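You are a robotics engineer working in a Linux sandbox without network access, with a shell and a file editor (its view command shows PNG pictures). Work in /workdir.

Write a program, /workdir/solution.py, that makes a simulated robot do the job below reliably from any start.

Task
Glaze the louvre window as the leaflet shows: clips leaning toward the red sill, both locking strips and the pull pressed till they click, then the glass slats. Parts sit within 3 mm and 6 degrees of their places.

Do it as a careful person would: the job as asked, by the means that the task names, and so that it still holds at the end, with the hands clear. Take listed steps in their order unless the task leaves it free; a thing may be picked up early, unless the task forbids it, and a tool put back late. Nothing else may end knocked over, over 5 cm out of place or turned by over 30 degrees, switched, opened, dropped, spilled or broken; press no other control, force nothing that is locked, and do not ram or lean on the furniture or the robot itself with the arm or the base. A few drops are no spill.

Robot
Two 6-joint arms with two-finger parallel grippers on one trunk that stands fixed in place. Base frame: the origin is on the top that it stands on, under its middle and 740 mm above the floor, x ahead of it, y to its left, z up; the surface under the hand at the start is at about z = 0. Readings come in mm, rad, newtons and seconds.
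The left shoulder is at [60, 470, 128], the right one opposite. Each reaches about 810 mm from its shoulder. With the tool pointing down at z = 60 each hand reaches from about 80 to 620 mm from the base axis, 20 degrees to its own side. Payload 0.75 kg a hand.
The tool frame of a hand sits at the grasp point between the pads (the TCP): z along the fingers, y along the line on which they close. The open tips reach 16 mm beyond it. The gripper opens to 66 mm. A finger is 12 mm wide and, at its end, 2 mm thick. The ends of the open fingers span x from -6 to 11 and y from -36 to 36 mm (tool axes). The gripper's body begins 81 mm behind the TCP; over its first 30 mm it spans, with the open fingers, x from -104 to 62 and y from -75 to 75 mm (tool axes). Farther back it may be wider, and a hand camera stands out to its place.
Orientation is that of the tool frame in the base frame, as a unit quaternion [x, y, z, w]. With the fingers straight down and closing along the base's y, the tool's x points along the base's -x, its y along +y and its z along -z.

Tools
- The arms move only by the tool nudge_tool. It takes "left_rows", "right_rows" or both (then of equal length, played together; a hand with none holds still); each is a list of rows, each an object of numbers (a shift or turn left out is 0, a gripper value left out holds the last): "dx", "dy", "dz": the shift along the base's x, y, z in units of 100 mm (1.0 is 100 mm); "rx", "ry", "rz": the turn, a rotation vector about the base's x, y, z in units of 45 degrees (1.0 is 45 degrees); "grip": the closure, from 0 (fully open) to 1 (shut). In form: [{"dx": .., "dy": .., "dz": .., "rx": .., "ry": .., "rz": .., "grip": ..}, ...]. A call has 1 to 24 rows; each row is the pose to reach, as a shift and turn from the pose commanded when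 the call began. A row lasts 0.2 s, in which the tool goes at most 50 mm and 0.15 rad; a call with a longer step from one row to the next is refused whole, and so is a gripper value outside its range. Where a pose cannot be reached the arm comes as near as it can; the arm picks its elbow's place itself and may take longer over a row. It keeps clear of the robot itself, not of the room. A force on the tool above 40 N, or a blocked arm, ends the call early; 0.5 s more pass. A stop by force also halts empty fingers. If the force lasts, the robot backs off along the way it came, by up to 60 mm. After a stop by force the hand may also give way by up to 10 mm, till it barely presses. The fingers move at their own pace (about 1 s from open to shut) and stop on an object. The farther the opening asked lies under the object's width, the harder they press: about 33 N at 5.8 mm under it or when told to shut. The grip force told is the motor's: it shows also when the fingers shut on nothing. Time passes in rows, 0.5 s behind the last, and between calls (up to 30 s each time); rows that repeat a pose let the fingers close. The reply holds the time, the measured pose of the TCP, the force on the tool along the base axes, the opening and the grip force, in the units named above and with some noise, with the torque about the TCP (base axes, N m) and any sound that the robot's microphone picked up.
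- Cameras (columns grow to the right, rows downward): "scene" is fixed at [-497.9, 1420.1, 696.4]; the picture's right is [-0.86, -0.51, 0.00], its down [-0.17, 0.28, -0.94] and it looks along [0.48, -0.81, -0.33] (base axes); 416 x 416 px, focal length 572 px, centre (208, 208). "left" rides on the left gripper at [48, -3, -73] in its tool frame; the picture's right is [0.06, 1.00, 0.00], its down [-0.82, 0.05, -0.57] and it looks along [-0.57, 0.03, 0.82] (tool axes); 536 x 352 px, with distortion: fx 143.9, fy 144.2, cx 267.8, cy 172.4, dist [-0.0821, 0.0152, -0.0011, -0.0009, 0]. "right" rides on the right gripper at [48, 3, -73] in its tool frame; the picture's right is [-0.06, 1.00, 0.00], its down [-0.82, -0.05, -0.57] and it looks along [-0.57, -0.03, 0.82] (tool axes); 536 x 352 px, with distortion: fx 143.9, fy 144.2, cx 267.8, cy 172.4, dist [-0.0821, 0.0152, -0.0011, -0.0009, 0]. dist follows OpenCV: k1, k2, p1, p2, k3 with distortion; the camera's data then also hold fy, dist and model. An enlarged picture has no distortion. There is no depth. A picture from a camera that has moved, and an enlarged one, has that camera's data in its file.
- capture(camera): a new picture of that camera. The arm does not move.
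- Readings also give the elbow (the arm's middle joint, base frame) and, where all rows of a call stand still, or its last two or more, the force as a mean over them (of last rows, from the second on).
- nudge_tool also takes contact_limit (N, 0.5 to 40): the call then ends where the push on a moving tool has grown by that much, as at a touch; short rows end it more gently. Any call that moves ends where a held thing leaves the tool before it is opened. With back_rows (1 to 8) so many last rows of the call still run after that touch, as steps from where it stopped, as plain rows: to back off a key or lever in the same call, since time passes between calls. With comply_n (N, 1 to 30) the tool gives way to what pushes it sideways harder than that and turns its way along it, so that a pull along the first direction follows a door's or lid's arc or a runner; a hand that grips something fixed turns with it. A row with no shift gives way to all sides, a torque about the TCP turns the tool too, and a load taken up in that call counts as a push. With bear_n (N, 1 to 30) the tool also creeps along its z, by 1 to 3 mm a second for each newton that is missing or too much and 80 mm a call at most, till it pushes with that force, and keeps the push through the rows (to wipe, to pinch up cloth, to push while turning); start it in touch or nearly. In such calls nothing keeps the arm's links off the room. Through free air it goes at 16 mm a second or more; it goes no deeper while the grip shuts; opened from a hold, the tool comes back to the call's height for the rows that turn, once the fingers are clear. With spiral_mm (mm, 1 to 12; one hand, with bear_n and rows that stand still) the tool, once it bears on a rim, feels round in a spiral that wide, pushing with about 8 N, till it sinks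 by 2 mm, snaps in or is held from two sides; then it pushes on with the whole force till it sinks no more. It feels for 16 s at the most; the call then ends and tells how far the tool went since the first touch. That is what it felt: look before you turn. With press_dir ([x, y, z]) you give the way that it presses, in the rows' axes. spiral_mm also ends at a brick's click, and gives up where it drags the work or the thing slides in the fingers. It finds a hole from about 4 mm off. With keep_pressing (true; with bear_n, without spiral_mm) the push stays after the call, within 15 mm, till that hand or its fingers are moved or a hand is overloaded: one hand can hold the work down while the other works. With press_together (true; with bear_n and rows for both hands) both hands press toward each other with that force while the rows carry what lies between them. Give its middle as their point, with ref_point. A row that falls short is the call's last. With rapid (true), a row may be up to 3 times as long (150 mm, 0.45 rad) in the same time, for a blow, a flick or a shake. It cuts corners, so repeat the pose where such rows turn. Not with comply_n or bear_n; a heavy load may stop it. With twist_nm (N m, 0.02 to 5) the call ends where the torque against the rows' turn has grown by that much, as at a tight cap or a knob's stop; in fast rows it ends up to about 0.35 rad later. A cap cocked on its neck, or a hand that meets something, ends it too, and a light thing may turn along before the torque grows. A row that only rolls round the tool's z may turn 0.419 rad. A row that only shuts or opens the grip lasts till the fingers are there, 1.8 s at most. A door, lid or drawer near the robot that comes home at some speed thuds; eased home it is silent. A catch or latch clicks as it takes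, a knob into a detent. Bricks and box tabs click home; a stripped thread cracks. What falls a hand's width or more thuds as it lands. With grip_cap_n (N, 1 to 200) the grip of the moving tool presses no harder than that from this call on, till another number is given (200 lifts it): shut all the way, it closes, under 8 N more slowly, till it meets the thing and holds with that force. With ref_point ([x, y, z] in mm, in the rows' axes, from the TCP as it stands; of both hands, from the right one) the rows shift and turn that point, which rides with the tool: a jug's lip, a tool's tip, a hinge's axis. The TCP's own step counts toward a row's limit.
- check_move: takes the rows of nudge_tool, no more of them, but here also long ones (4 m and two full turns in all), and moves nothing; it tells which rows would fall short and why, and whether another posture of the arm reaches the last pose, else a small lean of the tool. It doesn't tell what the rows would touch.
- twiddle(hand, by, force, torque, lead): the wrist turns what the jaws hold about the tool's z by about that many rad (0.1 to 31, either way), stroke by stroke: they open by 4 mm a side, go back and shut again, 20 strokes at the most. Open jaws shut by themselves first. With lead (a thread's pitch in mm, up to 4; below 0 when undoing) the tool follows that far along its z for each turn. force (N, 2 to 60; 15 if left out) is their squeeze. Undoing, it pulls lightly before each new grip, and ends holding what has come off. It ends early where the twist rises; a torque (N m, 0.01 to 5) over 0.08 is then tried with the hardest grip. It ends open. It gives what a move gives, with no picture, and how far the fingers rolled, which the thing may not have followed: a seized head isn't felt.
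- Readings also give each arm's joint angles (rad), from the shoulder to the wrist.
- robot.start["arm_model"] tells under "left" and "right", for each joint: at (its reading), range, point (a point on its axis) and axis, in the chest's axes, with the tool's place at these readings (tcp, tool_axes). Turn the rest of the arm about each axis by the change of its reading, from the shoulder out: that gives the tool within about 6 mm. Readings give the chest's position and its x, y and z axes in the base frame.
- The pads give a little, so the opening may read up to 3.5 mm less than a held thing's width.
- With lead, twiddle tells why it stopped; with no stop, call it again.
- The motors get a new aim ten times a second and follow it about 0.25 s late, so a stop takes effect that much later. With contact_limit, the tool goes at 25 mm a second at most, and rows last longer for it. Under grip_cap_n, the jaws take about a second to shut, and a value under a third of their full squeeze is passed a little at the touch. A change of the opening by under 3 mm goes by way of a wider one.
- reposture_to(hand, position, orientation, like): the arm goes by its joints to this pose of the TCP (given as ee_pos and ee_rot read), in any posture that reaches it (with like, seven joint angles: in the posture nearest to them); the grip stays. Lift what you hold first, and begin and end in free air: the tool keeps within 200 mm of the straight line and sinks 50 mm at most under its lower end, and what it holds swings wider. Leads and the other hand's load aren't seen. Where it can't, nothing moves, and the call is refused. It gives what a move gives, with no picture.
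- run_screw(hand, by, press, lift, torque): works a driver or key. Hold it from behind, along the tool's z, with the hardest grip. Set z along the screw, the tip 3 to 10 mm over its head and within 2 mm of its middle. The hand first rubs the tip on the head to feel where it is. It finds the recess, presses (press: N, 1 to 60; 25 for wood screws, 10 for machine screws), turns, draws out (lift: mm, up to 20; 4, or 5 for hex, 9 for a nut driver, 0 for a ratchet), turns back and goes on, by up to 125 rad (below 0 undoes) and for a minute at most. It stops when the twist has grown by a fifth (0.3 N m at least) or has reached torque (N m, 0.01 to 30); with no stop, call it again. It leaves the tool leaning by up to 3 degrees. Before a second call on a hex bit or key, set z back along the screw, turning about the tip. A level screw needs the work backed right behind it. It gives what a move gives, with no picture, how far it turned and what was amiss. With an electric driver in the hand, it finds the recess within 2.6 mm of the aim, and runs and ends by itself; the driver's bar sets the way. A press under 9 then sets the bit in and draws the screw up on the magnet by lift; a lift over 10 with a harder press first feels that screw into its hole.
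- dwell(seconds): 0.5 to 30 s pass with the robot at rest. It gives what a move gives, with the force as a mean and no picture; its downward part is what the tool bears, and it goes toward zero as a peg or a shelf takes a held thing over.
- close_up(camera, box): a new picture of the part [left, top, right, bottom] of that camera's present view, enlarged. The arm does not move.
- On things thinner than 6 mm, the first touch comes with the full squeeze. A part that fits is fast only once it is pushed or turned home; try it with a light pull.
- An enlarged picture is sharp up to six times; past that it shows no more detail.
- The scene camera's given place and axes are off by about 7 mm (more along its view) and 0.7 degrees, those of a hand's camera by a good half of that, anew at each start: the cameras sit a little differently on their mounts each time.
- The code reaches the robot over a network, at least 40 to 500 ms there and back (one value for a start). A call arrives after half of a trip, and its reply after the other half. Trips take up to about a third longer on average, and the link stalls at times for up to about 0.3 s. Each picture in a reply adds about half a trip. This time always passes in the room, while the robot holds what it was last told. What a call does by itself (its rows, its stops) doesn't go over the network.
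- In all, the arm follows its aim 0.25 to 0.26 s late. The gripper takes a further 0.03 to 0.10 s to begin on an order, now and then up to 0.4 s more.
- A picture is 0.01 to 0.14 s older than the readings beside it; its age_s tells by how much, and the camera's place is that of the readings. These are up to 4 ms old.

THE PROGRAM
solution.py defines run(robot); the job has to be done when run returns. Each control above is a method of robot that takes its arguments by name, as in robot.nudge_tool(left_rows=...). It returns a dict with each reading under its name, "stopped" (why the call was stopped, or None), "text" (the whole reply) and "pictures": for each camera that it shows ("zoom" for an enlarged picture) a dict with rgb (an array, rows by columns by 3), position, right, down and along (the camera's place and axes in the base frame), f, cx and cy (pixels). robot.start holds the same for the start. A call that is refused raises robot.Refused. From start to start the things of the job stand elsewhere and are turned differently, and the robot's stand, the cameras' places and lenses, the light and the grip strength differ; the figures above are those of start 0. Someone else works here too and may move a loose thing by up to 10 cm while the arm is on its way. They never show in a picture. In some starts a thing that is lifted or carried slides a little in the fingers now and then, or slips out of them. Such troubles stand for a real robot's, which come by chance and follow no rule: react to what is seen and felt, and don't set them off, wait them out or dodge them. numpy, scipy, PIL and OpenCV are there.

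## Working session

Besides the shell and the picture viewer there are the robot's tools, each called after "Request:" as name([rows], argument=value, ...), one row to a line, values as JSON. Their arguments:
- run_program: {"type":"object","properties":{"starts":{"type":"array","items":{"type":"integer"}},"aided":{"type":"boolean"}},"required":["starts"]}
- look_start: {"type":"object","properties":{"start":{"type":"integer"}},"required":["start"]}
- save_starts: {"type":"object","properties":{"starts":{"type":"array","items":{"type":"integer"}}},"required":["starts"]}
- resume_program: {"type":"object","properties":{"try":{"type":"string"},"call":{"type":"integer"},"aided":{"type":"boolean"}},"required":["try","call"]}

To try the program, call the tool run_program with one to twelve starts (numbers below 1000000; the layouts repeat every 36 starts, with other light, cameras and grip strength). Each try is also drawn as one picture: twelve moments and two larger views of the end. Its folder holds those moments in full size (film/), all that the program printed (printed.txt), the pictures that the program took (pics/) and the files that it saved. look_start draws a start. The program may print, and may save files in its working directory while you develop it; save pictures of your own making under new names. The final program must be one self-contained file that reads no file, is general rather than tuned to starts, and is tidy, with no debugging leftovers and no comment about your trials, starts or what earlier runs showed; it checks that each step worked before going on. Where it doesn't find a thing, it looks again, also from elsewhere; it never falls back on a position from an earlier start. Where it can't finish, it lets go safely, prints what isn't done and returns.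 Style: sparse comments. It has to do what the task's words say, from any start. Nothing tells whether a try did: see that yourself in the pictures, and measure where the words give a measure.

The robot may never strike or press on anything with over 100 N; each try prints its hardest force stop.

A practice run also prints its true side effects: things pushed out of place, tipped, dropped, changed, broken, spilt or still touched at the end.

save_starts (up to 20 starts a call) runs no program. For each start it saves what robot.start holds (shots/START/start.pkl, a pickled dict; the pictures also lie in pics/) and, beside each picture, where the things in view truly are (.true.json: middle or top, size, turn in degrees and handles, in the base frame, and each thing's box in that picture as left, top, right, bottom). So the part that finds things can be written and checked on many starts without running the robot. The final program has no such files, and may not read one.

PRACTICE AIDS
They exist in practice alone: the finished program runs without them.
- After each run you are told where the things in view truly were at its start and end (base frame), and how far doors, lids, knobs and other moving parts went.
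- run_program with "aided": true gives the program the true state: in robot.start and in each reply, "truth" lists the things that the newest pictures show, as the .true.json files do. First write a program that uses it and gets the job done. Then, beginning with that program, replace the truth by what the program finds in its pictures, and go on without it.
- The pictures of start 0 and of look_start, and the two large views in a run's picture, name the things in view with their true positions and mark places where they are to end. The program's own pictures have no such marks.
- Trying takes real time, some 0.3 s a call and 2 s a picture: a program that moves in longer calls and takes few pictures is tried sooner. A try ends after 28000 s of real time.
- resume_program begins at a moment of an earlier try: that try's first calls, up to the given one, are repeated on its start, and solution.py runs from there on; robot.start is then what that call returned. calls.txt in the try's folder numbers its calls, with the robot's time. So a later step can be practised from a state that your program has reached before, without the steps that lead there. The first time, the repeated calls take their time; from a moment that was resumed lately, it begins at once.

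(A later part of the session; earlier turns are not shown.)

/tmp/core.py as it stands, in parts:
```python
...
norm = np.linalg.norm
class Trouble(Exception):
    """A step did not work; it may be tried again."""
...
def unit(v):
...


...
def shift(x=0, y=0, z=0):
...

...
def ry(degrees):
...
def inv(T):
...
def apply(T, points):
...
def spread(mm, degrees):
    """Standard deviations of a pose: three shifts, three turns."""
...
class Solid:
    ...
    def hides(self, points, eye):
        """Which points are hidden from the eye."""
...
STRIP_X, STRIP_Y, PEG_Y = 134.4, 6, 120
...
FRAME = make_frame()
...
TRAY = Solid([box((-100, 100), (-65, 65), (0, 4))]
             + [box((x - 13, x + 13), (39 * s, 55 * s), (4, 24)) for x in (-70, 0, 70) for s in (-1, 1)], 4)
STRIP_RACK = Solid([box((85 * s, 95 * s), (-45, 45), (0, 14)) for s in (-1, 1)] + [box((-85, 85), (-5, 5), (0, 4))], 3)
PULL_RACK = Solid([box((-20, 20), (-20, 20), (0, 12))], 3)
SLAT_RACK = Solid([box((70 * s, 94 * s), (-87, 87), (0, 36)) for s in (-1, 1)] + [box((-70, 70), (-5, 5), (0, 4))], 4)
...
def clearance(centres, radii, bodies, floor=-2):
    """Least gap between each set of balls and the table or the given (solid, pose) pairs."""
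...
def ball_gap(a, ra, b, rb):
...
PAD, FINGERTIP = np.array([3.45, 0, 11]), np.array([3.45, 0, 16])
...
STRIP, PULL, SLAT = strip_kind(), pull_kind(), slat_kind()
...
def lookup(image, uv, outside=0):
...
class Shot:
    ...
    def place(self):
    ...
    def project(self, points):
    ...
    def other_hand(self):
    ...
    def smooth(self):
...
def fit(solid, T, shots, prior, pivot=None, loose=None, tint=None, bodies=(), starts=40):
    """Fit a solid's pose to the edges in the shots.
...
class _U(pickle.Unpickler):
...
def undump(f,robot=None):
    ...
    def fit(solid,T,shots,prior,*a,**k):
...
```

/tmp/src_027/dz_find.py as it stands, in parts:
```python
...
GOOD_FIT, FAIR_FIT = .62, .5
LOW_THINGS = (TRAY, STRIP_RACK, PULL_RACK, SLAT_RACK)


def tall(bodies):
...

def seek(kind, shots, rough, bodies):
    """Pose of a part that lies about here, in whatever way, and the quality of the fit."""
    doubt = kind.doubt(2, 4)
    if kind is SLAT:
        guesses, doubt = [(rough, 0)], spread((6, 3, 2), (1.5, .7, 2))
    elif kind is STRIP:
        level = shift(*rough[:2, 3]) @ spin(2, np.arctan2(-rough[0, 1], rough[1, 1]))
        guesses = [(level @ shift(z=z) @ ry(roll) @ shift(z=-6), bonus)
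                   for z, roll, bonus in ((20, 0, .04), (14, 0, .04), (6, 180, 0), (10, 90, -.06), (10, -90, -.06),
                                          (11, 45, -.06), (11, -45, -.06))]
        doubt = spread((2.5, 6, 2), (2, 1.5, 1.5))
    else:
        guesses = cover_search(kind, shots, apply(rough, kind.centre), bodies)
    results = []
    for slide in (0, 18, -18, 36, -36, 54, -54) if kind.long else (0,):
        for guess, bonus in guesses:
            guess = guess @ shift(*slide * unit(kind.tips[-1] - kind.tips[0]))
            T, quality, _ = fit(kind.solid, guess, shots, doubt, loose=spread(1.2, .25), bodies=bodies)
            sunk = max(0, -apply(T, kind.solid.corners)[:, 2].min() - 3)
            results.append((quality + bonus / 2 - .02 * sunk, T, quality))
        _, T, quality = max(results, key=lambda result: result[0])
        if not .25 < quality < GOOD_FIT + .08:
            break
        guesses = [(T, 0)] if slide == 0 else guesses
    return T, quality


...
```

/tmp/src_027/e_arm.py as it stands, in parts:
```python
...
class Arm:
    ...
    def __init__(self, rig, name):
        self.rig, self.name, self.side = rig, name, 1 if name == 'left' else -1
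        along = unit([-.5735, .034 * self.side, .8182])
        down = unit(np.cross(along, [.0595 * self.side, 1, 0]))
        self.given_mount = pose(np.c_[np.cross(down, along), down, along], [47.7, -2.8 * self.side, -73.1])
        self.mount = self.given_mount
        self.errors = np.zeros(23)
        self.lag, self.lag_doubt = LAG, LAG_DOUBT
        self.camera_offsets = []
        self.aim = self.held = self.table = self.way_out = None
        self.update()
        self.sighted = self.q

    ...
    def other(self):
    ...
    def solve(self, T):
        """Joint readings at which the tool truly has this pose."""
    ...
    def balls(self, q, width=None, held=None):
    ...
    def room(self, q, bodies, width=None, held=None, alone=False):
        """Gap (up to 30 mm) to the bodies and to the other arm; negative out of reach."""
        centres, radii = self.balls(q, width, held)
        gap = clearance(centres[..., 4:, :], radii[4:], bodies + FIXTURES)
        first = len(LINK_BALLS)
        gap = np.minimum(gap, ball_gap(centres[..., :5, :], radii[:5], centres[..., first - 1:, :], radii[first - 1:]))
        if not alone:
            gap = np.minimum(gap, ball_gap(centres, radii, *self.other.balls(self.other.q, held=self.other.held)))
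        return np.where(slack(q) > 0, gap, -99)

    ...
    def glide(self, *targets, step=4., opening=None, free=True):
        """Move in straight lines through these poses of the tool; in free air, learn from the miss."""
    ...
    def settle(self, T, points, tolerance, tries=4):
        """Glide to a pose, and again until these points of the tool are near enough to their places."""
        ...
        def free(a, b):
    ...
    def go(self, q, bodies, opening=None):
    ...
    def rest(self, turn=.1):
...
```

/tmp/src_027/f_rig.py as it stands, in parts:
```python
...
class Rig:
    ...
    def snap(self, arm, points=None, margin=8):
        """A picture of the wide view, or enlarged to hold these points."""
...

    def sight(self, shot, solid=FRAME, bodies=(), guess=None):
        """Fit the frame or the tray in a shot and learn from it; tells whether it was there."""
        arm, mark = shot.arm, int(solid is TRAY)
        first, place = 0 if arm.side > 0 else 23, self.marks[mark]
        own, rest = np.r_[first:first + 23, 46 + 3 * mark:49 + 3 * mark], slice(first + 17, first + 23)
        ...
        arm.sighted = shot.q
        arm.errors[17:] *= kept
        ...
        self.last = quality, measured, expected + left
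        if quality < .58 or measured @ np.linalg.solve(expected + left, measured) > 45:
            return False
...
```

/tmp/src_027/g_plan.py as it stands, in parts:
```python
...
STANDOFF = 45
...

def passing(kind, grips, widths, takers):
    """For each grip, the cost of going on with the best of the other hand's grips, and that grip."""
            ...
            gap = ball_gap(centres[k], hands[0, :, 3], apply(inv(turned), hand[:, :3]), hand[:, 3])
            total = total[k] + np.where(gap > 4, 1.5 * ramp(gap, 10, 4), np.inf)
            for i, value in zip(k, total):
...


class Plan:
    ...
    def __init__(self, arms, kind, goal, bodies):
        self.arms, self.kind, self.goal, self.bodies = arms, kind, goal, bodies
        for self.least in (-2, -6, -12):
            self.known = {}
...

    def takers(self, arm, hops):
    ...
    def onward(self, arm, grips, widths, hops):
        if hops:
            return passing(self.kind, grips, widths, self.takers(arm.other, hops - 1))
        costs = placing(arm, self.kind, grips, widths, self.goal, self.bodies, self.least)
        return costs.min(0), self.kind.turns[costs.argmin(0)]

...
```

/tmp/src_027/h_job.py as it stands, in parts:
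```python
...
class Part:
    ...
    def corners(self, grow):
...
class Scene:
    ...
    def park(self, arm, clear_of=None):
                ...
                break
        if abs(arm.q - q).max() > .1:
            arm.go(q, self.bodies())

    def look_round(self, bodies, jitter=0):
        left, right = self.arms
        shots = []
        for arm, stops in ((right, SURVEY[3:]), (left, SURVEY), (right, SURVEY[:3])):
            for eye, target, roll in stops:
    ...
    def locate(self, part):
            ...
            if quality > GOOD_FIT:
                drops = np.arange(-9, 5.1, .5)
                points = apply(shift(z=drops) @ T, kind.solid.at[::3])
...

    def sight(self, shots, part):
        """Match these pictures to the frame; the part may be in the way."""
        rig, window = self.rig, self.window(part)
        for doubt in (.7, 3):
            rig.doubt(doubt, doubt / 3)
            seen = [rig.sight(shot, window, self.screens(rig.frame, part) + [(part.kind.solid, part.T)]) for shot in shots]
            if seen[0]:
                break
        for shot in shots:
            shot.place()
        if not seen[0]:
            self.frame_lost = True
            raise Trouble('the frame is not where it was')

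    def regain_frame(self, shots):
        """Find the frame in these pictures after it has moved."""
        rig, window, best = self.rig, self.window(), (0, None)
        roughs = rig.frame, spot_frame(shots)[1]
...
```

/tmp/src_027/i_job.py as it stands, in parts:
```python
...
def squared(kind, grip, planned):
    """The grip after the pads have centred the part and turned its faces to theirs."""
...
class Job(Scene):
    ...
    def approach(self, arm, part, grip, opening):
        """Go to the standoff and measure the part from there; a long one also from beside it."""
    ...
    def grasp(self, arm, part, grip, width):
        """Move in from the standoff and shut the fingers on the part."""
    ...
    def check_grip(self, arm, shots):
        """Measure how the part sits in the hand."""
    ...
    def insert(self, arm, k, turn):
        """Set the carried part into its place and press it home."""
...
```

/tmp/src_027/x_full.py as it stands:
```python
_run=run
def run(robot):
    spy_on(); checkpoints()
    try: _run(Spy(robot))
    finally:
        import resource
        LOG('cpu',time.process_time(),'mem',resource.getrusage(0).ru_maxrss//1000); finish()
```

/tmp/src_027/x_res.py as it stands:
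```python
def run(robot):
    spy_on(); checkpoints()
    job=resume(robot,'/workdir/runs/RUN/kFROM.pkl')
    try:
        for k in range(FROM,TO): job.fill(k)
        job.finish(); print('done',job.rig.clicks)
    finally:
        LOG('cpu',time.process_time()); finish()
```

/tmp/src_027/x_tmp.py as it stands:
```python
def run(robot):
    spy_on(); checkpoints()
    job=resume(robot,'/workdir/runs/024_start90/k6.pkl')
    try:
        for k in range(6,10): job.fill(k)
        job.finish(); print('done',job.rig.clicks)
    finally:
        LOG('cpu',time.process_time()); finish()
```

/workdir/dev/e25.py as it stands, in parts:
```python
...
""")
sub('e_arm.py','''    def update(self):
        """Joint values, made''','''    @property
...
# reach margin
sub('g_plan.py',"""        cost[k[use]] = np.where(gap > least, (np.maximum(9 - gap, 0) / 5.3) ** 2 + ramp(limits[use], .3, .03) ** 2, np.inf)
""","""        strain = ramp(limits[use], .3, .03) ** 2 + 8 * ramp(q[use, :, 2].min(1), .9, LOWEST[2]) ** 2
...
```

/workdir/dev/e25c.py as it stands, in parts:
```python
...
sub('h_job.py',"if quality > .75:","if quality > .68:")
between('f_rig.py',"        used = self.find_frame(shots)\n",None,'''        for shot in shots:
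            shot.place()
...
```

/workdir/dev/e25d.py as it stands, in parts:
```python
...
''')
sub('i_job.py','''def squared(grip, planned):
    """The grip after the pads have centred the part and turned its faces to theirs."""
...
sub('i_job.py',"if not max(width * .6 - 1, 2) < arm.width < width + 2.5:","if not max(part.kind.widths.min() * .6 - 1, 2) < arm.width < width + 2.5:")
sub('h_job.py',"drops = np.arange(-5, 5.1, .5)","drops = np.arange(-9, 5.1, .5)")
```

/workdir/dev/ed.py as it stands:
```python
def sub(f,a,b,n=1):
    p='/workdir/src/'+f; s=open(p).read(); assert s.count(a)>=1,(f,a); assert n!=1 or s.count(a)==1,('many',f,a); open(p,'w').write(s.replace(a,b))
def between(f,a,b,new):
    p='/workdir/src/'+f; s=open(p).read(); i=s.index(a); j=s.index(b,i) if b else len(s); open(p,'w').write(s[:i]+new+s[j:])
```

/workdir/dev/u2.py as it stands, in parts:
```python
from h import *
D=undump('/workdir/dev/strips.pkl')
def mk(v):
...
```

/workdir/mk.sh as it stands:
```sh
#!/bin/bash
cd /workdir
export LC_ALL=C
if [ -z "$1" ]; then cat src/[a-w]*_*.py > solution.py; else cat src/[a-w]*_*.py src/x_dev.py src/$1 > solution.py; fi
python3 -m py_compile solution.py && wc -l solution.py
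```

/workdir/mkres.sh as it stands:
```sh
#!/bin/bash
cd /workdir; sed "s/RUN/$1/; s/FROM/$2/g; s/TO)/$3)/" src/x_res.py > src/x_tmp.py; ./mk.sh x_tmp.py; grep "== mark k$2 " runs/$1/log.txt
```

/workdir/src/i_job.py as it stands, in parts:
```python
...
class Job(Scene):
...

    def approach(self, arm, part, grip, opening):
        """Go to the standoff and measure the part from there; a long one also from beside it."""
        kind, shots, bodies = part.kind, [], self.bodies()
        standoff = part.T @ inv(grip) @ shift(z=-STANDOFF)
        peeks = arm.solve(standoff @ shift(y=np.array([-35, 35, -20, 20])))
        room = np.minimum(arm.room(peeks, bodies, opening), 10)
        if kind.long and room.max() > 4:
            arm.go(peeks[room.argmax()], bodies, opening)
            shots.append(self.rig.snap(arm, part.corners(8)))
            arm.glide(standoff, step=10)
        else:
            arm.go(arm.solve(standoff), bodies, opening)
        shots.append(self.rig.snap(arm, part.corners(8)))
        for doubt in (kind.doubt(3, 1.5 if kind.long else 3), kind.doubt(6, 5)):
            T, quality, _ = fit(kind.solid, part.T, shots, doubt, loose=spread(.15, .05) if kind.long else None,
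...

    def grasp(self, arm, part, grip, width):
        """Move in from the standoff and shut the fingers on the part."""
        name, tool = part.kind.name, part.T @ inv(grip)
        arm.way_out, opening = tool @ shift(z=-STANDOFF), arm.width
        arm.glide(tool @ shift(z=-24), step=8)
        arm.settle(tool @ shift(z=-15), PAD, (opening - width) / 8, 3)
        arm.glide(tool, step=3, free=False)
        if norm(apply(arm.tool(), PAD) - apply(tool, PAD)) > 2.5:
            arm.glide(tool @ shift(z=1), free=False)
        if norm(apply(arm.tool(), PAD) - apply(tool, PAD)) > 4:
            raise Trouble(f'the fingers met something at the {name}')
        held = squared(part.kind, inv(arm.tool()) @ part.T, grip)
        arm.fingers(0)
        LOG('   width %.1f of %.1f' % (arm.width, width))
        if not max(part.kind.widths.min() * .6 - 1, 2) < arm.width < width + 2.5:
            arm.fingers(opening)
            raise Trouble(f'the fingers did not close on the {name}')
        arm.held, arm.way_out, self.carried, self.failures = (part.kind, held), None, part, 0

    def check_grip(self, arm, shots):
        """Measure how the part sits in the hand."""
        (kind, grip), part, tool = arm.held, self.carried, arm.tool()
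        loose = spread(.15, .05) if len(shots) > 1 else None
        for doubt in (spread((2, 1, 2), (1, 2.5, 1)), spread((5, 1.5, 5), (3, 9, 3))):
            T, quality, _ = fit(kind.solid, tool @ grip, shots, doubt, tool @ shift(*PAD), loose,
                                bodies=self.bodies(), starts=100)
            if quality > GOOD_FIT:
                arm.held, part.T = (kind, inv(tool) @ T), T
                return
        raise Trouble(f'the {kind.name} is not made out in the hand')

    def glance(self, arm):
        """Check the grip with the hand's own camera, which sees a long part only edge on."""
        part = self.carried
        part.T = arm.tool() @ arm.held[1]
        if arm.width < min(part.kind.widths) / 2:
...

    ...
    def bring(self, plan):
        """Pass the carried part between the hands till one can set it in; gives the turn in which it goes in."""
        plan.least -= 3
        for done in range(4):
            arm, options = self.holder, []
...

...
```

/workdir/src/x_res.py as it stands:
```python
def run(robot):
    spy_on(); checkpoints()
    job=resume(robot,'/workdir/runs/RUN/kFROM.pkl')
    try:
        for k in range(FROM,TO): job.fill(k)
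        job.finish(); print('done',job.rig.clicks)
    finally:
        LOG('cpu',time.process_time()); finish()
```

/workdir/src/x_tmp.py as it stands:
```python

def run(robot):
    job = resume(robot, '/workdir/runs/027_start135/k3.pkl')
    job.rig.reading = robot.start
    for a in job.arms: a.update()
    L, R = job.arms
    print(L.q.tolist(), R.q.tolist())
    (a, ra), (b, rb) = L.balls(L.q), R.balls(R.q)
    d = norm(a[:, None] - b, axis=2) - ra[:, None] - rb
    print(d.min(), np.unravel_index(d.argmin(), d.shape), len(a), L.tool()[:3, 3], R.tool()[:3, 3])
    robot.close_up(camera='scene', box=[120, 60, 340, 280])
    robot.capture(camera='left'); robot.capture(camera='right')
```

```bash
cd /workdir/dev; cat > /tmp/e1.py <<'EOF'
import sys; sys.path.insert(0,'/workdir/dev')
from ed import *
# 1 park
sub('h_job.py','''        if abs(arm.q - q).max() > .1:
            arm.go(q, self.bodies())
''','''        if abs(arm.q - q).max() > .1:
            try:
                arm.go(q, self.bodies())
            except Trouble:
                arm.other.go(arm.other.rest(.8), self.bodies())
                arm.go(q, self.bodies())
''')
# 9 margin between the arms
sub('e_arm.py','gap = np.minimum(gap, ball_gap(centres, radii, *self.other.balls(self.other.q, held=self.other.held)))',
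 'gap = np.minimum(gap, .6 * ball_gap(centres, radii, *self.other.balls(self.other.q, held=self.other.held)))')
sub('e_arm.py','"""Gap (up to 30 mm) to the bodies and to the other arm; negative out of reach."""','"""Gap (up to 30 mm) to the bodies and, counted short, to the other arm; negative out of reach."""')
# 2, 3 strips
sub('dz_find.py','''def seek(kind, shots, rough, bodies):''','''def upside_down(T, shots, bodies):
    """Whether a strip at T shows its pegs on the face that should be plain, or none where they should be."""
    grid, wrong = np.mgrid[-5:6, -8:9, :1].reshape(3, -1).T, []
    for shot, side, y in product(shots, (-1, 1), (-PEG_Y, PEG_Y)):
        patch, eye = apply(T, grid + (0, y, 6 + 6 * side)), shot.camera[:3, 3]
        uv = shot.project(patch)
        hidden = any(solid.hides(apply(inv(at), patch), apply(inv(at), eye)).any() for solid, at in bodies + [shot.other_hand()])
        if side * unit(eye - patch.mean(0)) @ T[:3, 2] > .4 and lookup(shot.free(), uv).min() > .99 and not hidden:
            wrong.append((np.log(lookup(shot.smooth(), uv).mean(1) + 10).std() > .06) == (side > 0))
    return len(wrong) > 1 and np.mean(wrong) > .7


def seek(kind, shots, rough, bodies):''')
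sub('dz_find.py','''                                          (11, 45, -.06), (11, -45, -.06))]
''','''                                          (11, 45, -.06), (11, -45, -.06))] + [(rough, 0)]
''')
sub('dz_find.py','''            sunk = max(0, -apply(T, kind.solid.corners)[:, 2].min() - 3)
''','''            sunk = max(0, -apply(T, kind.solid.corners)[:, 2].min() - 3)
            quality *= clearance(apply(T, kind.balls[:, :3]), 0, [body for body in bodies if body[0] is FRAME], -99) > -4
''')
sub('dz_find.py','''        guesses = [(T, 0)] if slide == 0 else guesses
    return T, quality
''','''        guesses = [(T, 0)] if slide == 0 else guesses
    return T @ OVER if kind is STRIP and upside_down(T, shots, bodies) else T, quality
''')
sub('dz_find.py','''LOW_THINGS = (TRAY, STRIP_RACK, PULL_RACK, SLAT_RACK)
''','''LOW_THINGS = (TRAY, STRIP_RACK, PULL_RACK, SLAT_RACK)
OVER = shift(z=12) @ ry(180)  # turns a strip over
''')
# 7 drop
sub('h_job.py','drops = np.arange(-9, 5.1, .5)','drops = np.arange(-3 if kind.long else -9, 5.1, .5)')
# 8 sight
between('h_job.py','    def sight(self, shots, part):','    def regain_frame','''    def sight(self, shots, part):
        """Match these pictures to the frame, the last one first; the part may be in the way."""
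        rig, window, seen = self.rig, self.window(part), False
        for doubt in (.7, 3):
            rig.doubt(doubt, doubt / 3)
            for shot in shots[::-1]:
                screens = self.screens(rig.frame, part) + [(part.kind.solid, part.T)]
                seen = rig.sight(shot, window, screens, least=.45 if seen else .58)
            if seen:
                break
        for shot in shots:
            shot.place()
        if not seen:
            self.frame_lost = True
            raise Trouble('the frame is not where it was')

''')
sub('f_rig.py','def sight(self, shot, solid=FRAME, bodies=(), guess=None):','def sight(self, shot, solid=FRAME, bodies=(), guess=None, least=.58):')
sub('f_rig.py','if quality < .58 or measured','if quality < least or measured')
# 4 approach
between('i_job.py','    def approach(self','        shots.append(self.rig.snap(arm, part.corners(8)))\n        for doubt','''    def approach(self, arm, part, grip, opening):
        """Go to a standoff and measure the part from there; a long one also from beside it."""
        kind, shots, bodies, tool = part.kind, [], self.bodies(), part.T @ inv(grip)
        lanes = tool @ np.array([shift(0, np.linspace(aside, 0, 8), -back) for back in STANDOFF + np.array([0, 10, 20, 35])
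                                 for aside in (-35, 35, -20, 20)])
        room = np.minimum(arm.room(arm.solve(lanes), bodies, opening).min(1), 8)
        if kind.long and room.max() > 5:
            arm.go(arm.solve(lanes[room.argmax(), 0]), bodies, opening)
            shots.append(self.rig.snap(arm, part.corners(8)))
            arm.way_out = lanes[room.argmax(), 0]
            arm.glide(lanes[room.argmax(), -1], step=10)
        else:
            arm.go(arm.solve(lanes[0, -1]), bodies, opening)
''')
between('i_job.py','    def grasp(self','        held = squared','''    def grasp(self, arm, part, grip, width):
        """Move in from the standoff and shut the fingers on the part."""
        def miss(back):
            return norm(apply(inv(tool) @ arm.tool(), PAD) - PAD + (0, 0, back))

        name, tool = part.kind.name, part.T @ inv(grip)
        arm.way_out, opening = tool @ shift(z=(inv(tool) @ arm.tool())[2, 3]), arm.width
        arm.glide(tool @ shift(z=-24), step=8)
        if miss(24) < 9:
            arm.settle(tool @ shift(z=-15), PAD, (opening - width) / 8, 3)
        if miss(15) < 6:
            arm.glide(tool, step=3, free=False)
        if 2.5 < miss(0) < 8:
            arm.glide(tool @ shift(z=1), free=False)
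        if miss(0) > 4:
            raise Trouble(f'the fingers met something at the {name}')
''')
# 5 check_grip
sub('i_job.py','''        arm.held, arm.way_out, self.carried, self.failures = (part.kind, held), None, part, 0
''','''        arm.held, arm.planned, arm.way_out, self.carried, self.failures = (part.kind, held), grip, None, part, 0
''')
sub('e_arm.py','self.aim = self.held = self.table = self.way_out = None','self.aim = self.held = self.planned = self.table = self.way_out = None')
between('i_job.py','    def check_grip(self','    def glance','''    def check_grip(self, arm, shots):
        """Measure how the part sits in the hand."""
        (kind, grip), part, tool = arm.held, self.carried, arm.tool()
        loose = spread(.15, .05) if len(shots) > 1 else None
        for doubt in (spread((2, 1, 2), (1, 2.5, 1)), spread((5, 1.5, 5), (3, 9, 3))):
            T, quality, _ = fit(kind.solid, tool @ squared(kind, grip, arm.planned), shots, doubt, tool @ shift(*PAD), loose,
                                bodies=self.bodies(), starts=100)
            if quality > GOOD_FIT:
                arm.held, part.T = (kind, inv(tool) @ T), T
                if kind is STRIP and upside_down(T, shots, self.bodies()):
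                    arm.held, arm.planned = (kind, inv(tool) @ T @ OVER), arm.planned @ OVER
                    raise Trouble('the strip is upside down')
                return
        raise Trouble(f'the {kind.name} is not made out in the hand')

''')
# 6 leeway
sub('g_plan.py','def passing(kind, grips, widths, takers):','def passing(kind, grips, widths, takers, least):')
sub('g_plan.py','np.where(gap > 4, 1.5','np.where(gap > least, 1.5')
sub('g_plan.py','''        self.arms, self.kind, self.goal, self.bodies = arms, kind, goal, bodies
''','''        self.arms, self.kind, self.goal, self.bodies, self.leeway = arms, kind, goal, bodies, 0
''')
sub('g_plan.py','self.takers(arm.other, hops - 1))','self.takers(arm.other, hops - 1), 4 - self.leeway)')
sub('g_plan.py','self.goal, self.bodies, self.least)','self.goal, self.bodies, self.least - self.leeway)')
sub('i_job.py','        plan.least -= 3\n','        plan.leeway = 3\n')
EOF
python3 /tmp/e1.py && cd /workdir && ./mk.sh x_full.py; grep -E '^(!!|> |   (bring|plan|snatch|examine))' runs/027_start114/log.txt | sed -n '1,200p' | cut -c1-150 | awk 'NR>28' | head -120
```

```text
2245 solution.py
> locate #169 t345 cpu50 ('black clip', [120.0, -117.0, 18.0])
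   plan 2.2 right [ -7. -19.  33.] [-0.   -0.64 -0.77] 15 28
   bring right [1.88]
> insert #182 t372 cpu51 right 4
> fill #199 t398 cpu52 5
> pick #199 t398 cpu52
> locate #199 t398 cpu52 ('black clip', [242.0, -339.0, 13.0])
   plan 5.3 right [ -8. -19.  33.] [-0. -1.  0.] 15 28
   bring right [ inf 5.26]
> hand_over #212 t423 cpu54 right
   bring left [0.31]
> insert #226 t453 cpu54 left 5
> fill #241 t475 cpu55 6
> pick #241 t475 cpu55
> locate #241 t475 cpu56 ('strip', [361.0, -56.0, 15.0])
   plan 2.8 left [ 0. 29.  8.] [-0.   -0.5  -0.87] 21 34
   bring left [2.71]
> insert #258 t510 cpu57 left 6
> press #274 t539 cpu58 ('strip', [492.0, 182.0, 41.0])
> fill #287 t573 cpu59 7
> pick #287 t573 cpu60
> locate #287 t573 cpu60 ('strip', [602.0, -215.0, 8.0])
   plan 9.0 right [ 0. 36.  8.] [-0.   -0.64 -0.77] 21 34
   bring right [inf inf inf]
> lay_down #301 t602 cpu61 right
!!  the strip was not held so that it could go in
> recover #305 t614 cpu62
> pick #306 t616 cpu62
> locate #306 t616 cpu62 ('strip', [529.0, -404.0, 11.0])
   plan 7.5 right [0. 8. 8.] [-0.   -0.64 -0.77] 21 34
   bring right [inf inf inf]
> lay_down #321 t646 cpu63 right
!!  the strip was not held so that it could go in
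> recover #326 t661 cpu64
> pick #327 t663 cpu64
> locate #327 t663 cpu64 ('strip', [413.0, -419.0, 14.0])
   plan 7.8 right [0. 8. 8.] [-0.   -0.64 -0.77] 21 34
   bring right [inf inf inf]
> lay_down #341 t687 cpu66 right
!!  the strip was not held so that it could go in
> recover #345 t697 cpu66
> pick #346 t698 cpu66
> locate #346 t698 cpu66 ('strip', [425.0, -394.0, 12.0])
   plan 7.6 right [-0. -8.  8.] [ 0.    0.64 -0.77] 21 34
   bring right [inf inf inf]
> lay_down #359 t723 cpu67 right
!!  the strip was not held so that it could go in
> recover #363 t733 cpu68
> pick #364 t735 cpu68
> locate #364 t735 cpu68 ('strip', [390.0, -401.0, 12.0])
   plan 7.5 right [0. 8. 8.] [-0.   -0.64 -0.77] 21 34
   bring right [inf inf inf]
> lay_down #377 t760 cpu70 right
!!  the strip was not held so that it could go in
> recover #381 t774 cpu70
> pick #382 t776 cpu70
> locate #382 t776 cpu70 ('strip', [535.0, -381.0, 11.0])
   plan 7.5 right [0. 8. 8.] [-0.   -0.64 -0.77] 21 34
   bring right [ inf 7.48]
> hand_over #396 t798 cpu72 right
   bring left [2.8]
> insert #409 t824 cpu72 left 7
!!  the strip does not go in
> recover #485 t947 cpu81
   examine 0.71 [-0.57 -0.91  0.44  0.11 -0.76  0.22] pic 139
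   bring left [8.31  inf]
> insert #497 t971 cpu85 left 7
!!  the strip does not go in
> recover #569 t1098 cpu93
   examine 0.69 [-0.31  0.81  0.95  0.24 -1.62  0.03] pic 168
   bring left [ inf  inf 9.91]
> hand_over #581 t1120 cpu97 left
   bring right [ inf 8.83]
> hand_over #594 t1154 cpu97 right
   bring left [1.12]
> insert #606 t1180 cpu97 left 7
> fill #631 t1219 cpu100 8
> pick #631 t1219 cpu100
> locate #631 t1219 cpu100 ('pull', [466.0, -308.0, 8.0])
   plan inf
   snatch -2.4 right [ 0.  0. 18.] [-0.46  0.2  -0.87] 26.0 38.0
> lay_down #645 t1253 cpu102 right
!!  the pull had to be moved into the open
> recover #650 t1269 cpu102
> pick #651 t1271 cpu102
> locate #651 t1271 cpu102 ('pull', [445.0, -395.0, 8.0])
   plan 4.1 right [ 0.  0. 18.] [-0.22 -0.84  0.5 ] 26.0 39.0
   bring right [ inf 4.86]
> hand_over #664 t1290 cpu104 right
   bring left [0.]
> insert #678 t1320 cpu104 left 8
!!  the frame is not where it was
> recover #696 t1348 cpu105
> fill #710 t1382 cpu110 9
> pick #710 t1382 cpu110
> locate #710 t1382 cpu110 ('slat', [377.0, 468.0, 51.0])
   plan 0.0 left [ 0.  0. 27.] [-0.  0. -1.] 5 18
   bring left [0.]
> insert #725 t1411 cpu112 left 9
> fill #753 t1468 cpu115 10
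> pick #753 t1468 cpu115
> locate #753 t1468 cpu115 ('slat', [318.0, 467.0, 53.0])
   plan 0.0 left [ 0.  0. 27.] [-0.  0. -1.] 5 18
   bring left [0.]
> insert #768 t1500 cpu115 left 10
> fill #787 t1538 cpu118 11
> pick #787 t1538 cpu118
> locate #787 t1538 cpu118 ('slat', [257.0, 467.0, 51.0])
   plan 0.0 left [ 0.  0. 27.] [-0.  0. -1.] 5 18
   bring left [0.]
> insert #801 t1565 cpu119 left 11
> finish #820 t1604 cpu120
```

```bash
cd /workdir/dev; cat > /tmp/e2.py <<'EOF'
import sys; sys.path.insert(0,'/workdir/dev')
from ed import *
sub('dz_find.py','''            quality *= clearance(apply(T, kind.balls[:, :3]), 0, [body for body in bodies if body[0] is FRAME], -99) > -4
''','''            quality *= clearance(apply(T, [kind.centre]), 0, tall(bodies)) > -1
''')
EOF
python3 /tmp/e2.py; cd /workdir; cp -r src /tmp/src_029; ./mkres.sh 027_start123 7 8; grep -E '^(!!|> |   (seek|bring|plan|snatch|examine))' runs/027_start123/log.txt | awk '/fill #346/,0' | head -20 | cut -c1-150
```

```text
2246 solution.py
== mark k7 call 346
> fill #346 t735 cpu61 7
> pick #346 t735 cpu61
> locate #346 t735 cpu61 ('strip', [306.0, -51.0, 13.0])
   seek strip 0.91 [303.3 -50.4   5.6] tilt 2 low -4.6 pic 80
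   plan 6.7 right [ 0. 49.  8.] [-0.   -0.17 -0.98] 21 29
   bring right [2.4]
> insert #364 t773 cpu62 right 7
> press #381 t796 cpu63 ('strip', [289.0, -12.0, 40.0])
> press #394 t825 cpu64 ('strip', [289.0, -12.0, 40.0])
> press #405 t848 cpu64 ('strip', [289.0, -12.0, 40.0])
> press #417 t874 cpu64 ('strip', [285.0, 257.0, 44.0])
> press #425 t894 cpu64 ('strip', [285.0, 257.0, 44.0])
> press #430 t904 cpu65 ('strip', [285.0, 257.0, 44.0])
!!  the strip does not sit in its place
> recover #451 t945 cpu68
> pick #452 t947 cpu68
> locate #452 t947 cpu68 ('strip', [292.0, -3.0, 40.0])
   seek strip 0.00 [292.2  -2.7  15.8] tilt 0 low 6.0 pic 94
> search #457 t957 cpu69 ('strip', [292.0, -3.0, 40.0])
!!  the strip is not where it was
```

Request:
resume_program(try="027_start123", call=346)

```text
start 123: the program ran to its end; ended at 862 s after 59 calls; force stops 0; side effects: none; picture: runs/029_start123/film.png
truly, at the start (base frame, mm): louvre window frame middle [289.0, 124.0, 20.0], turned -90.0 degrees; slat clip middle [562.0, -62.0, 11.0], turned 119.0 degrees; slat clip middle [86.0, -179.0, 11.0], turned -55.0 degrees; slat clip middle [486.0, -352.0, 11.0], turned -91.0 degrees; slat clip middle [44.0, -324.0, 11.0], turned -35.0 degrees; slat clip middle [464.0, -399.0, 11.0], turned -114.0 degrees; slat clip middle [212.0, -379.0, 11.0], turned -114.0 degrees; glass slat middle [255.0, 415.0, 51.0], turned -90.0 degrees; glass slat middle [315.0, 415.0, 51.0], turned -90.0 degrees; glass slat middle [375.0, 415.0, 51.0], turned -90.0 degrees; locking strip middle [311.0, -54.0, 10.0], turned 95.0 degrees; locking strip middle [355.0, -162.0, 16.0], turned -90.0 degrees; brass pull middle [536.0, -268.0, 18.0], turned -115.0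 degrees; leaflet middle [640.0, 202.0, 133.0], turned -86.0 degrees
truly, at the end (base frame, mm): louvre window frame middle [290.0, 122.0, 20.0], turned -90.0 degrees; slat clip middle [375.0, 241.0, 52.0], turned -90.0 degrees; slat clip middle [300.0, 241.0, 52.0], turned -90.0 degrees; slat clip middle [225.0, 241.0, 52.0], turned -90.0 degrees; slat clip middle [375.0, 3.0, 52.0], turned -90.0 degrees; slat clip middle [225.0, 3.0, 52.0], turned -90.0 degrees; slat clip middle [300.0, 3.0, 52.0], turned -90.0 degrees; glass slat middle [255.0, 415.0, 51.0], turned -90.0 degrees; glass slat middle [315.0, 415.0, 51.0], turned -90.0 degrees; glass slat middle [375.0, 415.0, 51.0], turned -90.0 degrees; locking strip middle [296.0, -12.0, 42.0], turned -90.0 degrees; locking strip middle [296.0, 256.0, 42.0], turned 90.0 degrees; brass pull middle [536.0, -268.0, 18.0], turned -115.0 degrees
done 2
```

```bash
cd /workdir; grep -E '^(!!|END|> |   (seek|bring|plan|snatch|examine))|heard' runs/029_start123/log.txt | cut -c1-170; ./mkres.sh 027_start113 11 12
```

```text
> fill #346 t735 cpu2 7
> pick #346 t735 cpu3
> locate #346 t735 cpu3 ('strip', [306.0, -51.0, 13.0])
   seek strip 0.94 [302.7 -51.3  15. ] tilt 178 low 4.5 pic 0
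   plan 10.2 right [ 0. 49.  4.] [0. 0. 1.] 21 29
   bring right [ inf 6.28]
> hand_over #362 t771 cpu5 right
   bring left [1.61]
> insert #375 t800 cpu5 left 7
> press #393 t829 cpu7 ('strip', [289.0, -10.0, 41.0])
   #398 nudge_tool | None | heard: snap
END 7 0.85 off 1.5 apart 2.8 turned 2.3 [ 1.42 -0.31 -0.67  0.39 -2.24  0.07] 2 pic 11
> finish #403 t853 cpu8
2246 solution.py
== mark k11 call 514
```

Request:
resume_program(try="027_start113", call=514)

```text
start 113: the program ran to its end; ended at 1059 s after 36 calls; force stops 0; side effects: none; picture: runs/030_start113/film.png
truly, at the start (base frame, mm): louvre window frame middle [370.0, 151.0, 20.0], turned 87.0 degrees; slat clip middle [494.0, -189.0, 13.0], turned -6.0 degrees; slat clip middle [466.0, -242.0, 13.0], turned -155.0 degrees; slat clip middle [141.0, -245.0, 11.0], turned -38.0 degrees; slat clip middle [65.0, -322.0, 11.0], turned -87.0 degrees; slat clip middle [128.0, -128.0, 11.0], turned 33.0 degrees; slat clip middle [205.0, -253.0, 14.0], turned -50.0 degrees; glass slat middle [205.0, 465.0, 51.0], turned -90.0 degrees; glass slat middle [265.0, 465.0, 51.0], turned -90.0 degrees; glass slat middle [325.0, 465.0, 51.0], turned -90.0 degrees; locking strip middle [305.0, -58.0, 16.0], turned -90.0 degrees; locking strip middle [400.0, -108.0, 16.0], turned -88.0 degrees; brass pull middle [340.0, -356.0, 18.0], turned 57.0 degrees; leaflet middle [641.0, 159.0, 133.0], turned -89.0 degrees
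truly, at the end (base frame, mm): louvre window frame middle [371.0, 152.0, 20.0], turned 87.0 degrees; slat clip middle [354.0, 34.0, 52.0], turned 87.0 degrees; slat clip middle [429.0, 30.0, 52.0], turned 87.0 degrees; slat clip middle [279.0, 38.0, 52.0], turned 87.0 degrees; slat clip middle [293.0, 276.0, 52.0], turned 87.0 degrees; slat clip middle [443.0, 267.0, 52.0], turned 87.0 degrees; slat clip middle [368.0, 271.0, 52.0], turned 87.0 degrees; glass slat middle [443.0, 149.0, 63.0], turned 87.0 degrees; glass slat middle [368.0, 152.0, 63.0], turned 87.0 degrees; glass slat middle [293.0, 156.0, 63.0], turned -93.0 degrees; locking strip middle [357.0, 19.0, 42.0], turned -93.0 degrees; locking strip middle [373.0, 286.0, 42.0], turned -93.0 degrees; brass pull middle [494.0, 145.0, 49.0], turned -11.0 degrees
done 3
```

```bash
cd /workdir; grep -E '^(!!|END|> |   (seek|bring|plan|snatch|examine))|heard|grasp|approach' runs/030_start113/log.txt | cut -c1-170; ./mkres.sh 027_start109 9 12
```

```text
> fill #514 t978 cpu2 11
> pick #514 t978 cpu2
> locate #514 t978 cpu3 ('slat', [209.0, 442.0, 55.0])
   seek slat 0.67 [206.8 465.5  52.8] tilt 0 low 7.5 pic 0
   plan 5.1 left [-12.   0.  27.] [ 0.77 -0.   -0.64] 5 18
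   #522 l approach w17.7 z116.0 miss [0.8 0.2 0.8] [ 0.1 -0.1  0. ] F [ 5. -5. -1.]
   fit approach slat q 0.96 d [ 1.24  0.35 -0.69] [-0.67  0.18  0.06] pic 2
   #524 l grasp w17.7 z95.3 miss [ 1.1 -0.1  0.6] [ 0.1  0.1 -0.1] F [ 2. -4.  0.]
   #526 l grasp w17.7 z78.8 miss [ 0.3 -0.2 -0.3] [ 0.1 -0.   0. ] F [-0. -2.  5.]
   bring left [4.04]
> insert #528 t1005 cpu4 left 11
END 11 0.86 off 0.6 apart 1.7 turned 1.2 [-0.11  0.56  0.25  1.15 -0.01 -0.11] 3 pic 8
> finish #548 t1049 cpu6
2246 solution.py
== mark k9 call 429
```

Request:
resume_program(try="027_start109", call=429)

```text
start 109: the program ran to its end; ended at 1161 s after 152 calls; force stops 0; side effects: none; picture: runs/031_start109/film.png
truly, at the start (base frame, mm): louvre window frame middle [278.0, 143.0, 20.0], turned -89.0 degrees; slat clip middle [60.0, -332.0, 11.0], turned -72.0 degrees; slat clip middle [493.0, -221.0, 11.0], turned 92.0 degrees; slat clip middle [322.0, -196.0, 27.0], turned 108.0 degrees; slat clip middle [547.0, -296.0, 11.0], turned 96.0 degrees; slat clip middle [69.0, -206.0, 11.0], turned 69.0 degrees; slat clip middle [270.0, -409.0, 11.0], turned -73.0 degrees; glass slat middle [205.0, 465.0, 51.0], turned -90.0 degrees; glass slat middle [265.0, 465.0, 51.0], turned -90.0 degrees; glass slat middle [325.0, 465.0, 51.0], turned -90.0 degrees; locking strip middle [305.0, -58.0, 16.0], turned -90.0 degrees; locking strip middle [305.0, -112.0, 16.0], turned -90.0 degrees; brass pull middle [469.0, 16.0, 18.0], turned -87.0 degrees; leaflet middle [626.0, 172.0, 133.0], turned -90.0 degrees
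truly, at the end (base frame, mm): louvre window frame middle [283.0, 145.0, 20.0], turned -91.0 degrees; slat clip middle [370.0, 263.0, 52.0], turned -91.0 degrees; slat clip middle [220.0, 265.0, 52.0], turned -91.0 degrees; slat clip middle [295.0, 264.0, 52.0], turned -91.0 degrees; slat clip middle [366.0, 25.0, 52.0], turned -91.0 degrees; slat clip middle [216.0, 27.0, 52.0], turned -91.0 degrees; slat clip middle [291.0, 26.0, 52.0], turned -91.0 degrees; glass slat middle [211.0, 146.0, 63.0], turned -91.0 degrees; glass slat middle [286.0, 145.0, 63.0], turned 89.0 degrees; glass slat middle [361.0, 144.0, 63.0], turned -91.0 degrees; locking strip middle [291.0, 279.0, 42.0], turned -91.0 degrees; locking strip middle [287.0, 11.0, 42.0], turned 89.0 degrees; brass pull middle [160.0, 147.0, 49.0], turned -41.0 degrees
done 3
```

```bash
cd /workdir; grep -E '^(!!|END|> |   (seek|bring|plan|snatch|examine))|heard' runs/031_start109/log.txt | cut -c1-170; ./mkres.sh 027_start114 7 9
```

```text
> fill #429 t851 cpu2 9
> pick #429 t851 cpu2
> locate #429 t851 cpu2 ('slat', [327.0, 463.0, 54.0])
!!  no free path for the right arm
   seek slat 0.87 [327.2 462.1  53.6] tilt 0 low 8.5 pic 0
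   plan 0.0 left [ 0.  0. 27.] [-0.  0. -1.] 5 18
   bring left [0.]
> insert #445 t884 cpu4 left 9
END 9 0.81 off 1.8 apart 2.0 turned 0.8 [-1.38  0.21 -1.07 -0.75  0.01 -0.04] 3 pic 12
> fill #474 t939 cpu7 10
> pick #474 t939 cpu7
> locate #474 t939 cpu7 ('slat', [268.0, 464.0, 53.0])
   seek slat 0.74 [267.4 462.1  52.7] tilt 0 low 7.7 pic 14
   plan 0.0 left [ 0.  0. 27.] [-0.  0. -1.] 5 18
   bring left [0.]
> insert #489 t969 cpu8 left 10
END 10 0.84 off 0.7 apart 1.0 turned 0.6 [ 0.21 -0.16  0.62  0.64 -0.01 -0.05] 3 pic 22
> fill #509 t1011 cpu10 11
> pick #509 t1011 cpu11
> locate #537 t1067 cpu13 ('slat', [209.0, 463.0, 54.0])
   seek slat 0.71 [207.6 464.   54.4] tilt 1 low 9.1 pic 24
   plan 0.2 left [-0.  0. 27.] [-0.17  0.   -0.98] 5 18
   bring left [0.17]
> insert #551 t1098 cpu14 left 11
END 11 0.91 off 1.6 apart 1.7 turned 0.3 [-0.43  0.63  1.36 -0.23  0.13  0.2 ] 3 pic 37
> finish #579 t1151 cpu17
2246 solution.py
== mark k7 call 287
```

Request:
resume_program(try="027_start114", call=287)

```text
start 114: the program ran to its end; ended at 849 s after 134 calls; force stops 0; side effects: none; picture: runs/032_start114/film.png
truly, at the start (base frame, mm): louvre window frame middle [356.0, 185.0, 20.0], turned 180.0 degrees; slat clip middle [211.0, -202.0, 12.0], turned -128.0 degrees; slat clip middle [160.0, -21.0, 11.0], turned -147.0 degrees; slat clip middle [425.0, 8.0, 29.0], turned 175.0 degrees; slat clip middle [201.0, -351.0, 11.0], turned -70.0 degrees; slat clip middle [357.0, -111.0, 13.0], turned -132.0 degrees; slat clip middle [129.0, -150.0, 11.0], turned 24.0 degrees; glass slat middle [255.0, 465.0, 51.0], turned -90.0 degrees; glass slat middle [315.0, 465.0, 51.0], turned -90.0 degrees; glass slat middle [375.0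, 465.0, 51.0], turned -90.0 degrees; locking strip middle [355.0, -58.0, 16.0], turned -90.0 degrees; locking strip middle [592.0, -220.0, 10.0], turned 109.0 degrees; brass pull middle [459.0, -311.0, 18.0], turned -75.0 degrees; leaflet middle [659.0, 136.0, 133.0], turned -86.0 degrees
truly, at the end (base frame, mm): louvre window frame middle [356.0, 185.0, 20.0], turned 180.0 degrees; slat clip middle [475.0, 174.0, 52.0], turned 180.0 degrees; slat clip middle [475.0, 99.0, 52.0], turned 180.0 degrees; slat clip middle [475.0, 249.0, 52.0], turned 180.0 degrees; slat clip middle [238.0, 99.0, 52.0], turned 180.0 degrees; slat clip middle [238.0, 249.0, 52.0], turned 180.0 degrees; slat clip middle [238.0, 174.0, 52.0], turned 180.0 degrees; glass slat middle [255.0, 465.0, 51.0], turned -90.0 degrees; glass slat middle [315.0, 465.0, 51.0], turned -90.0 degrees; glass slat middle [375.0, 465.0, 51.0], turned -90.0 degrees; locking strip middle [490.0, 178.0, 42.0], turned 180.0 degrees; locking strip middle [222.0, 179.0, 42.0], turned 180.0 degrees; brass pull middle [357.0, 308.0, 49.0], turned 81.0 degrees
done 3
```

```bash
cd /workdir; ls runs | tail -5; grep -E '^(!!|END|> |   (seek|bring|plan|snatch|examine))|heard' runs/032_start114/log.txt | cut -c1-170; echo; grep -E '^(!!|> |   (seek|find))' runs/031_start109/log.txt | tail -12 | cut -c1-170; python3 - <<'EOF'
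import sys; sys.path.insert(0,'/workdir/dev')
from h import *
job,n=undump('/workdir/runs/027_start109/k9.pkl')
print([(p.kind.name,p.place,p.T[:3,3].round().tolist()) for p in job.parts])
EOF
grep -E 'find slat' runs/027_start109/log.txt
```

```text
028_start135
029_start123
030_start113
031_start109
032_start114
> fill #287 t573 cpu2 7
> pick #287 t573 cpu2
> locate #287 t573 cpu2 ('strip', [602.0, -215.0, 8.0])
   seek strip 0.98 [ 598.  -217.4   11.2] tilt 1 low 1.3 pic 0
   plan 8.9 right [ 0. 36.  8.] [-0.   -0.64 -0.77] 21 34
   bring right [inf inf inf]
> lay_down #301 t601 cpu4 right
!!  the strip was not held so that it could go in
> recover #306 t616 cpu4
> pick #307 t618 cpu4
> locate #307 t618 cpu5 ('strip', [424.0, -407.0, 10.0])
   seek strip 0.97 [ 426.7 -407.5   11. ] tilt 1 low 0.8 pic 4
   plan 7.5 right [-0. -8.  8.] [ 0.    0.64 -0.77] 21 34
   bring right [inf inf inf]
> lay_down #320 t642 cpu7 right
!!  the strip was not held so that it could go in
> recover #324 t654 cpu7
> pick #325 t656 cpu7
> locate #325 t656 cpu7 ('strip', [132.0, -164.0, 11.0])
   seek strip 0.90 [ 131.6 -164.    10.4] tilt 1 low 0.0 pic 8
   plan 2.7 left [ -0. -36.   8.] [ 0.    0.34 -0.94] 21 34
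   bring left [1.65]
> insert #340 t688 cpu9 left 7
   #352 nudge_tool | None | heard: snap
END 7 0.83 off 2.2 apart 4.1 turned 1.4 [-0.1   1.34  1.68 -0.8   1.12 -0.18] 2 pic 16
> fill #357 t712 cpu11 8
> pick #357 t712 cpu11
> locate #357 t712 cpu11 ('pull', [466.0, -308.0, 8.0])
   seek pull 0.89 [ 465.6 -309.1   18.1] tilt 1 low 0.6 pic 18
   plan inf
   snatch -2.4 right [ 0.  0. 18.] [-0.22 -0.12 -0.97] 26.0 38.0
> lay_down #369 t738 cpu12 right
!!  the pull had to be moved into the open
> recover #373 t750 cpu12
> pick #374 t752 cpu12
> locate #374 t752 cpu13 ('pull', [127.0, -143.0, 9.0])
   seek pull 0.89 [ 134.8 -150.    11.3] tilt 74 low 0.1 pic 21
   plan 4.2 right [-0. -0. 18.] [-0.68 -0.68  0.26] 26.0 39.0
   bring right [inf 4.2]
> hand_over #387 t777 cpu14 right
   bring left [0.]
> insert #402 t809 cpu15 left 8
   #413 nudge_tool | None | heard: snap
END 8 0.93 off 0.6 apart 0.8 turned 0.8 [ 0.22  0.2   0.47 -0.5  -0.6   0.  ] 3 pic 31
> finish #418 t837 cpu16

> fill #474 t939 cpu7 10
> pick #474 t939 cpu7
> locate #474 t939 cpu7 ('slat', [268.0, 464.0, 53.0])
   seek slat 0.74 [267.4 462.1  52.7] tilt 0 low 7.7 pic 14
> insert #489 t969 cpu8 left 10
> fill #509 t1011 cpu10 11
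> pick #509 t1011 cpu11
   find slat 0.44 0.82 [209. 463.  54.]
> locate #537 t1067 cpu13 ('slat', [209.0, 463.0, 54.0])
   seek slat 0.71 [207.6 464.   54.4] tilt 1 low 9.1 pic 24
> insert #551 t1098 cpu14 left 11
> finish #579 t1151 cpu17
[('slat', None, [327.0, 463.0, 54.0]), ('slat', None, [268.0, 464.0, 53.0]), ('strip', 6, [293.0, 276.0, 40.0]), ('strip', 7, [286.0, 7.0, 43.0]), ('pull', 8, [160.0, 146.0, 41.0]), ('white clip', 0, [232.0, 257.0, 23.0]), ('white clip', 2, [392.0, 259.0, 22.0]), ('white clip', 1, [307.0, 258.0, 22.0]), ('black clip', 3, [237.0, 20.0, 22.0]), ('black clip', 4, [312.0, 20.0, 23.0]), ('black clip', 5, [388.0, 20.0, 22.0])]
   find slat 0.91 0.86 [327. 463.  54.]
   find slat 0.87 0.94 [268. 464.  53.]
   find slat 0.39 0.43 [207. 367.  52.]
   find slat 0.30 0.22 [-58. 200.  51.]
   find slat 0.25 0.14 [707. -87.  51.]
```

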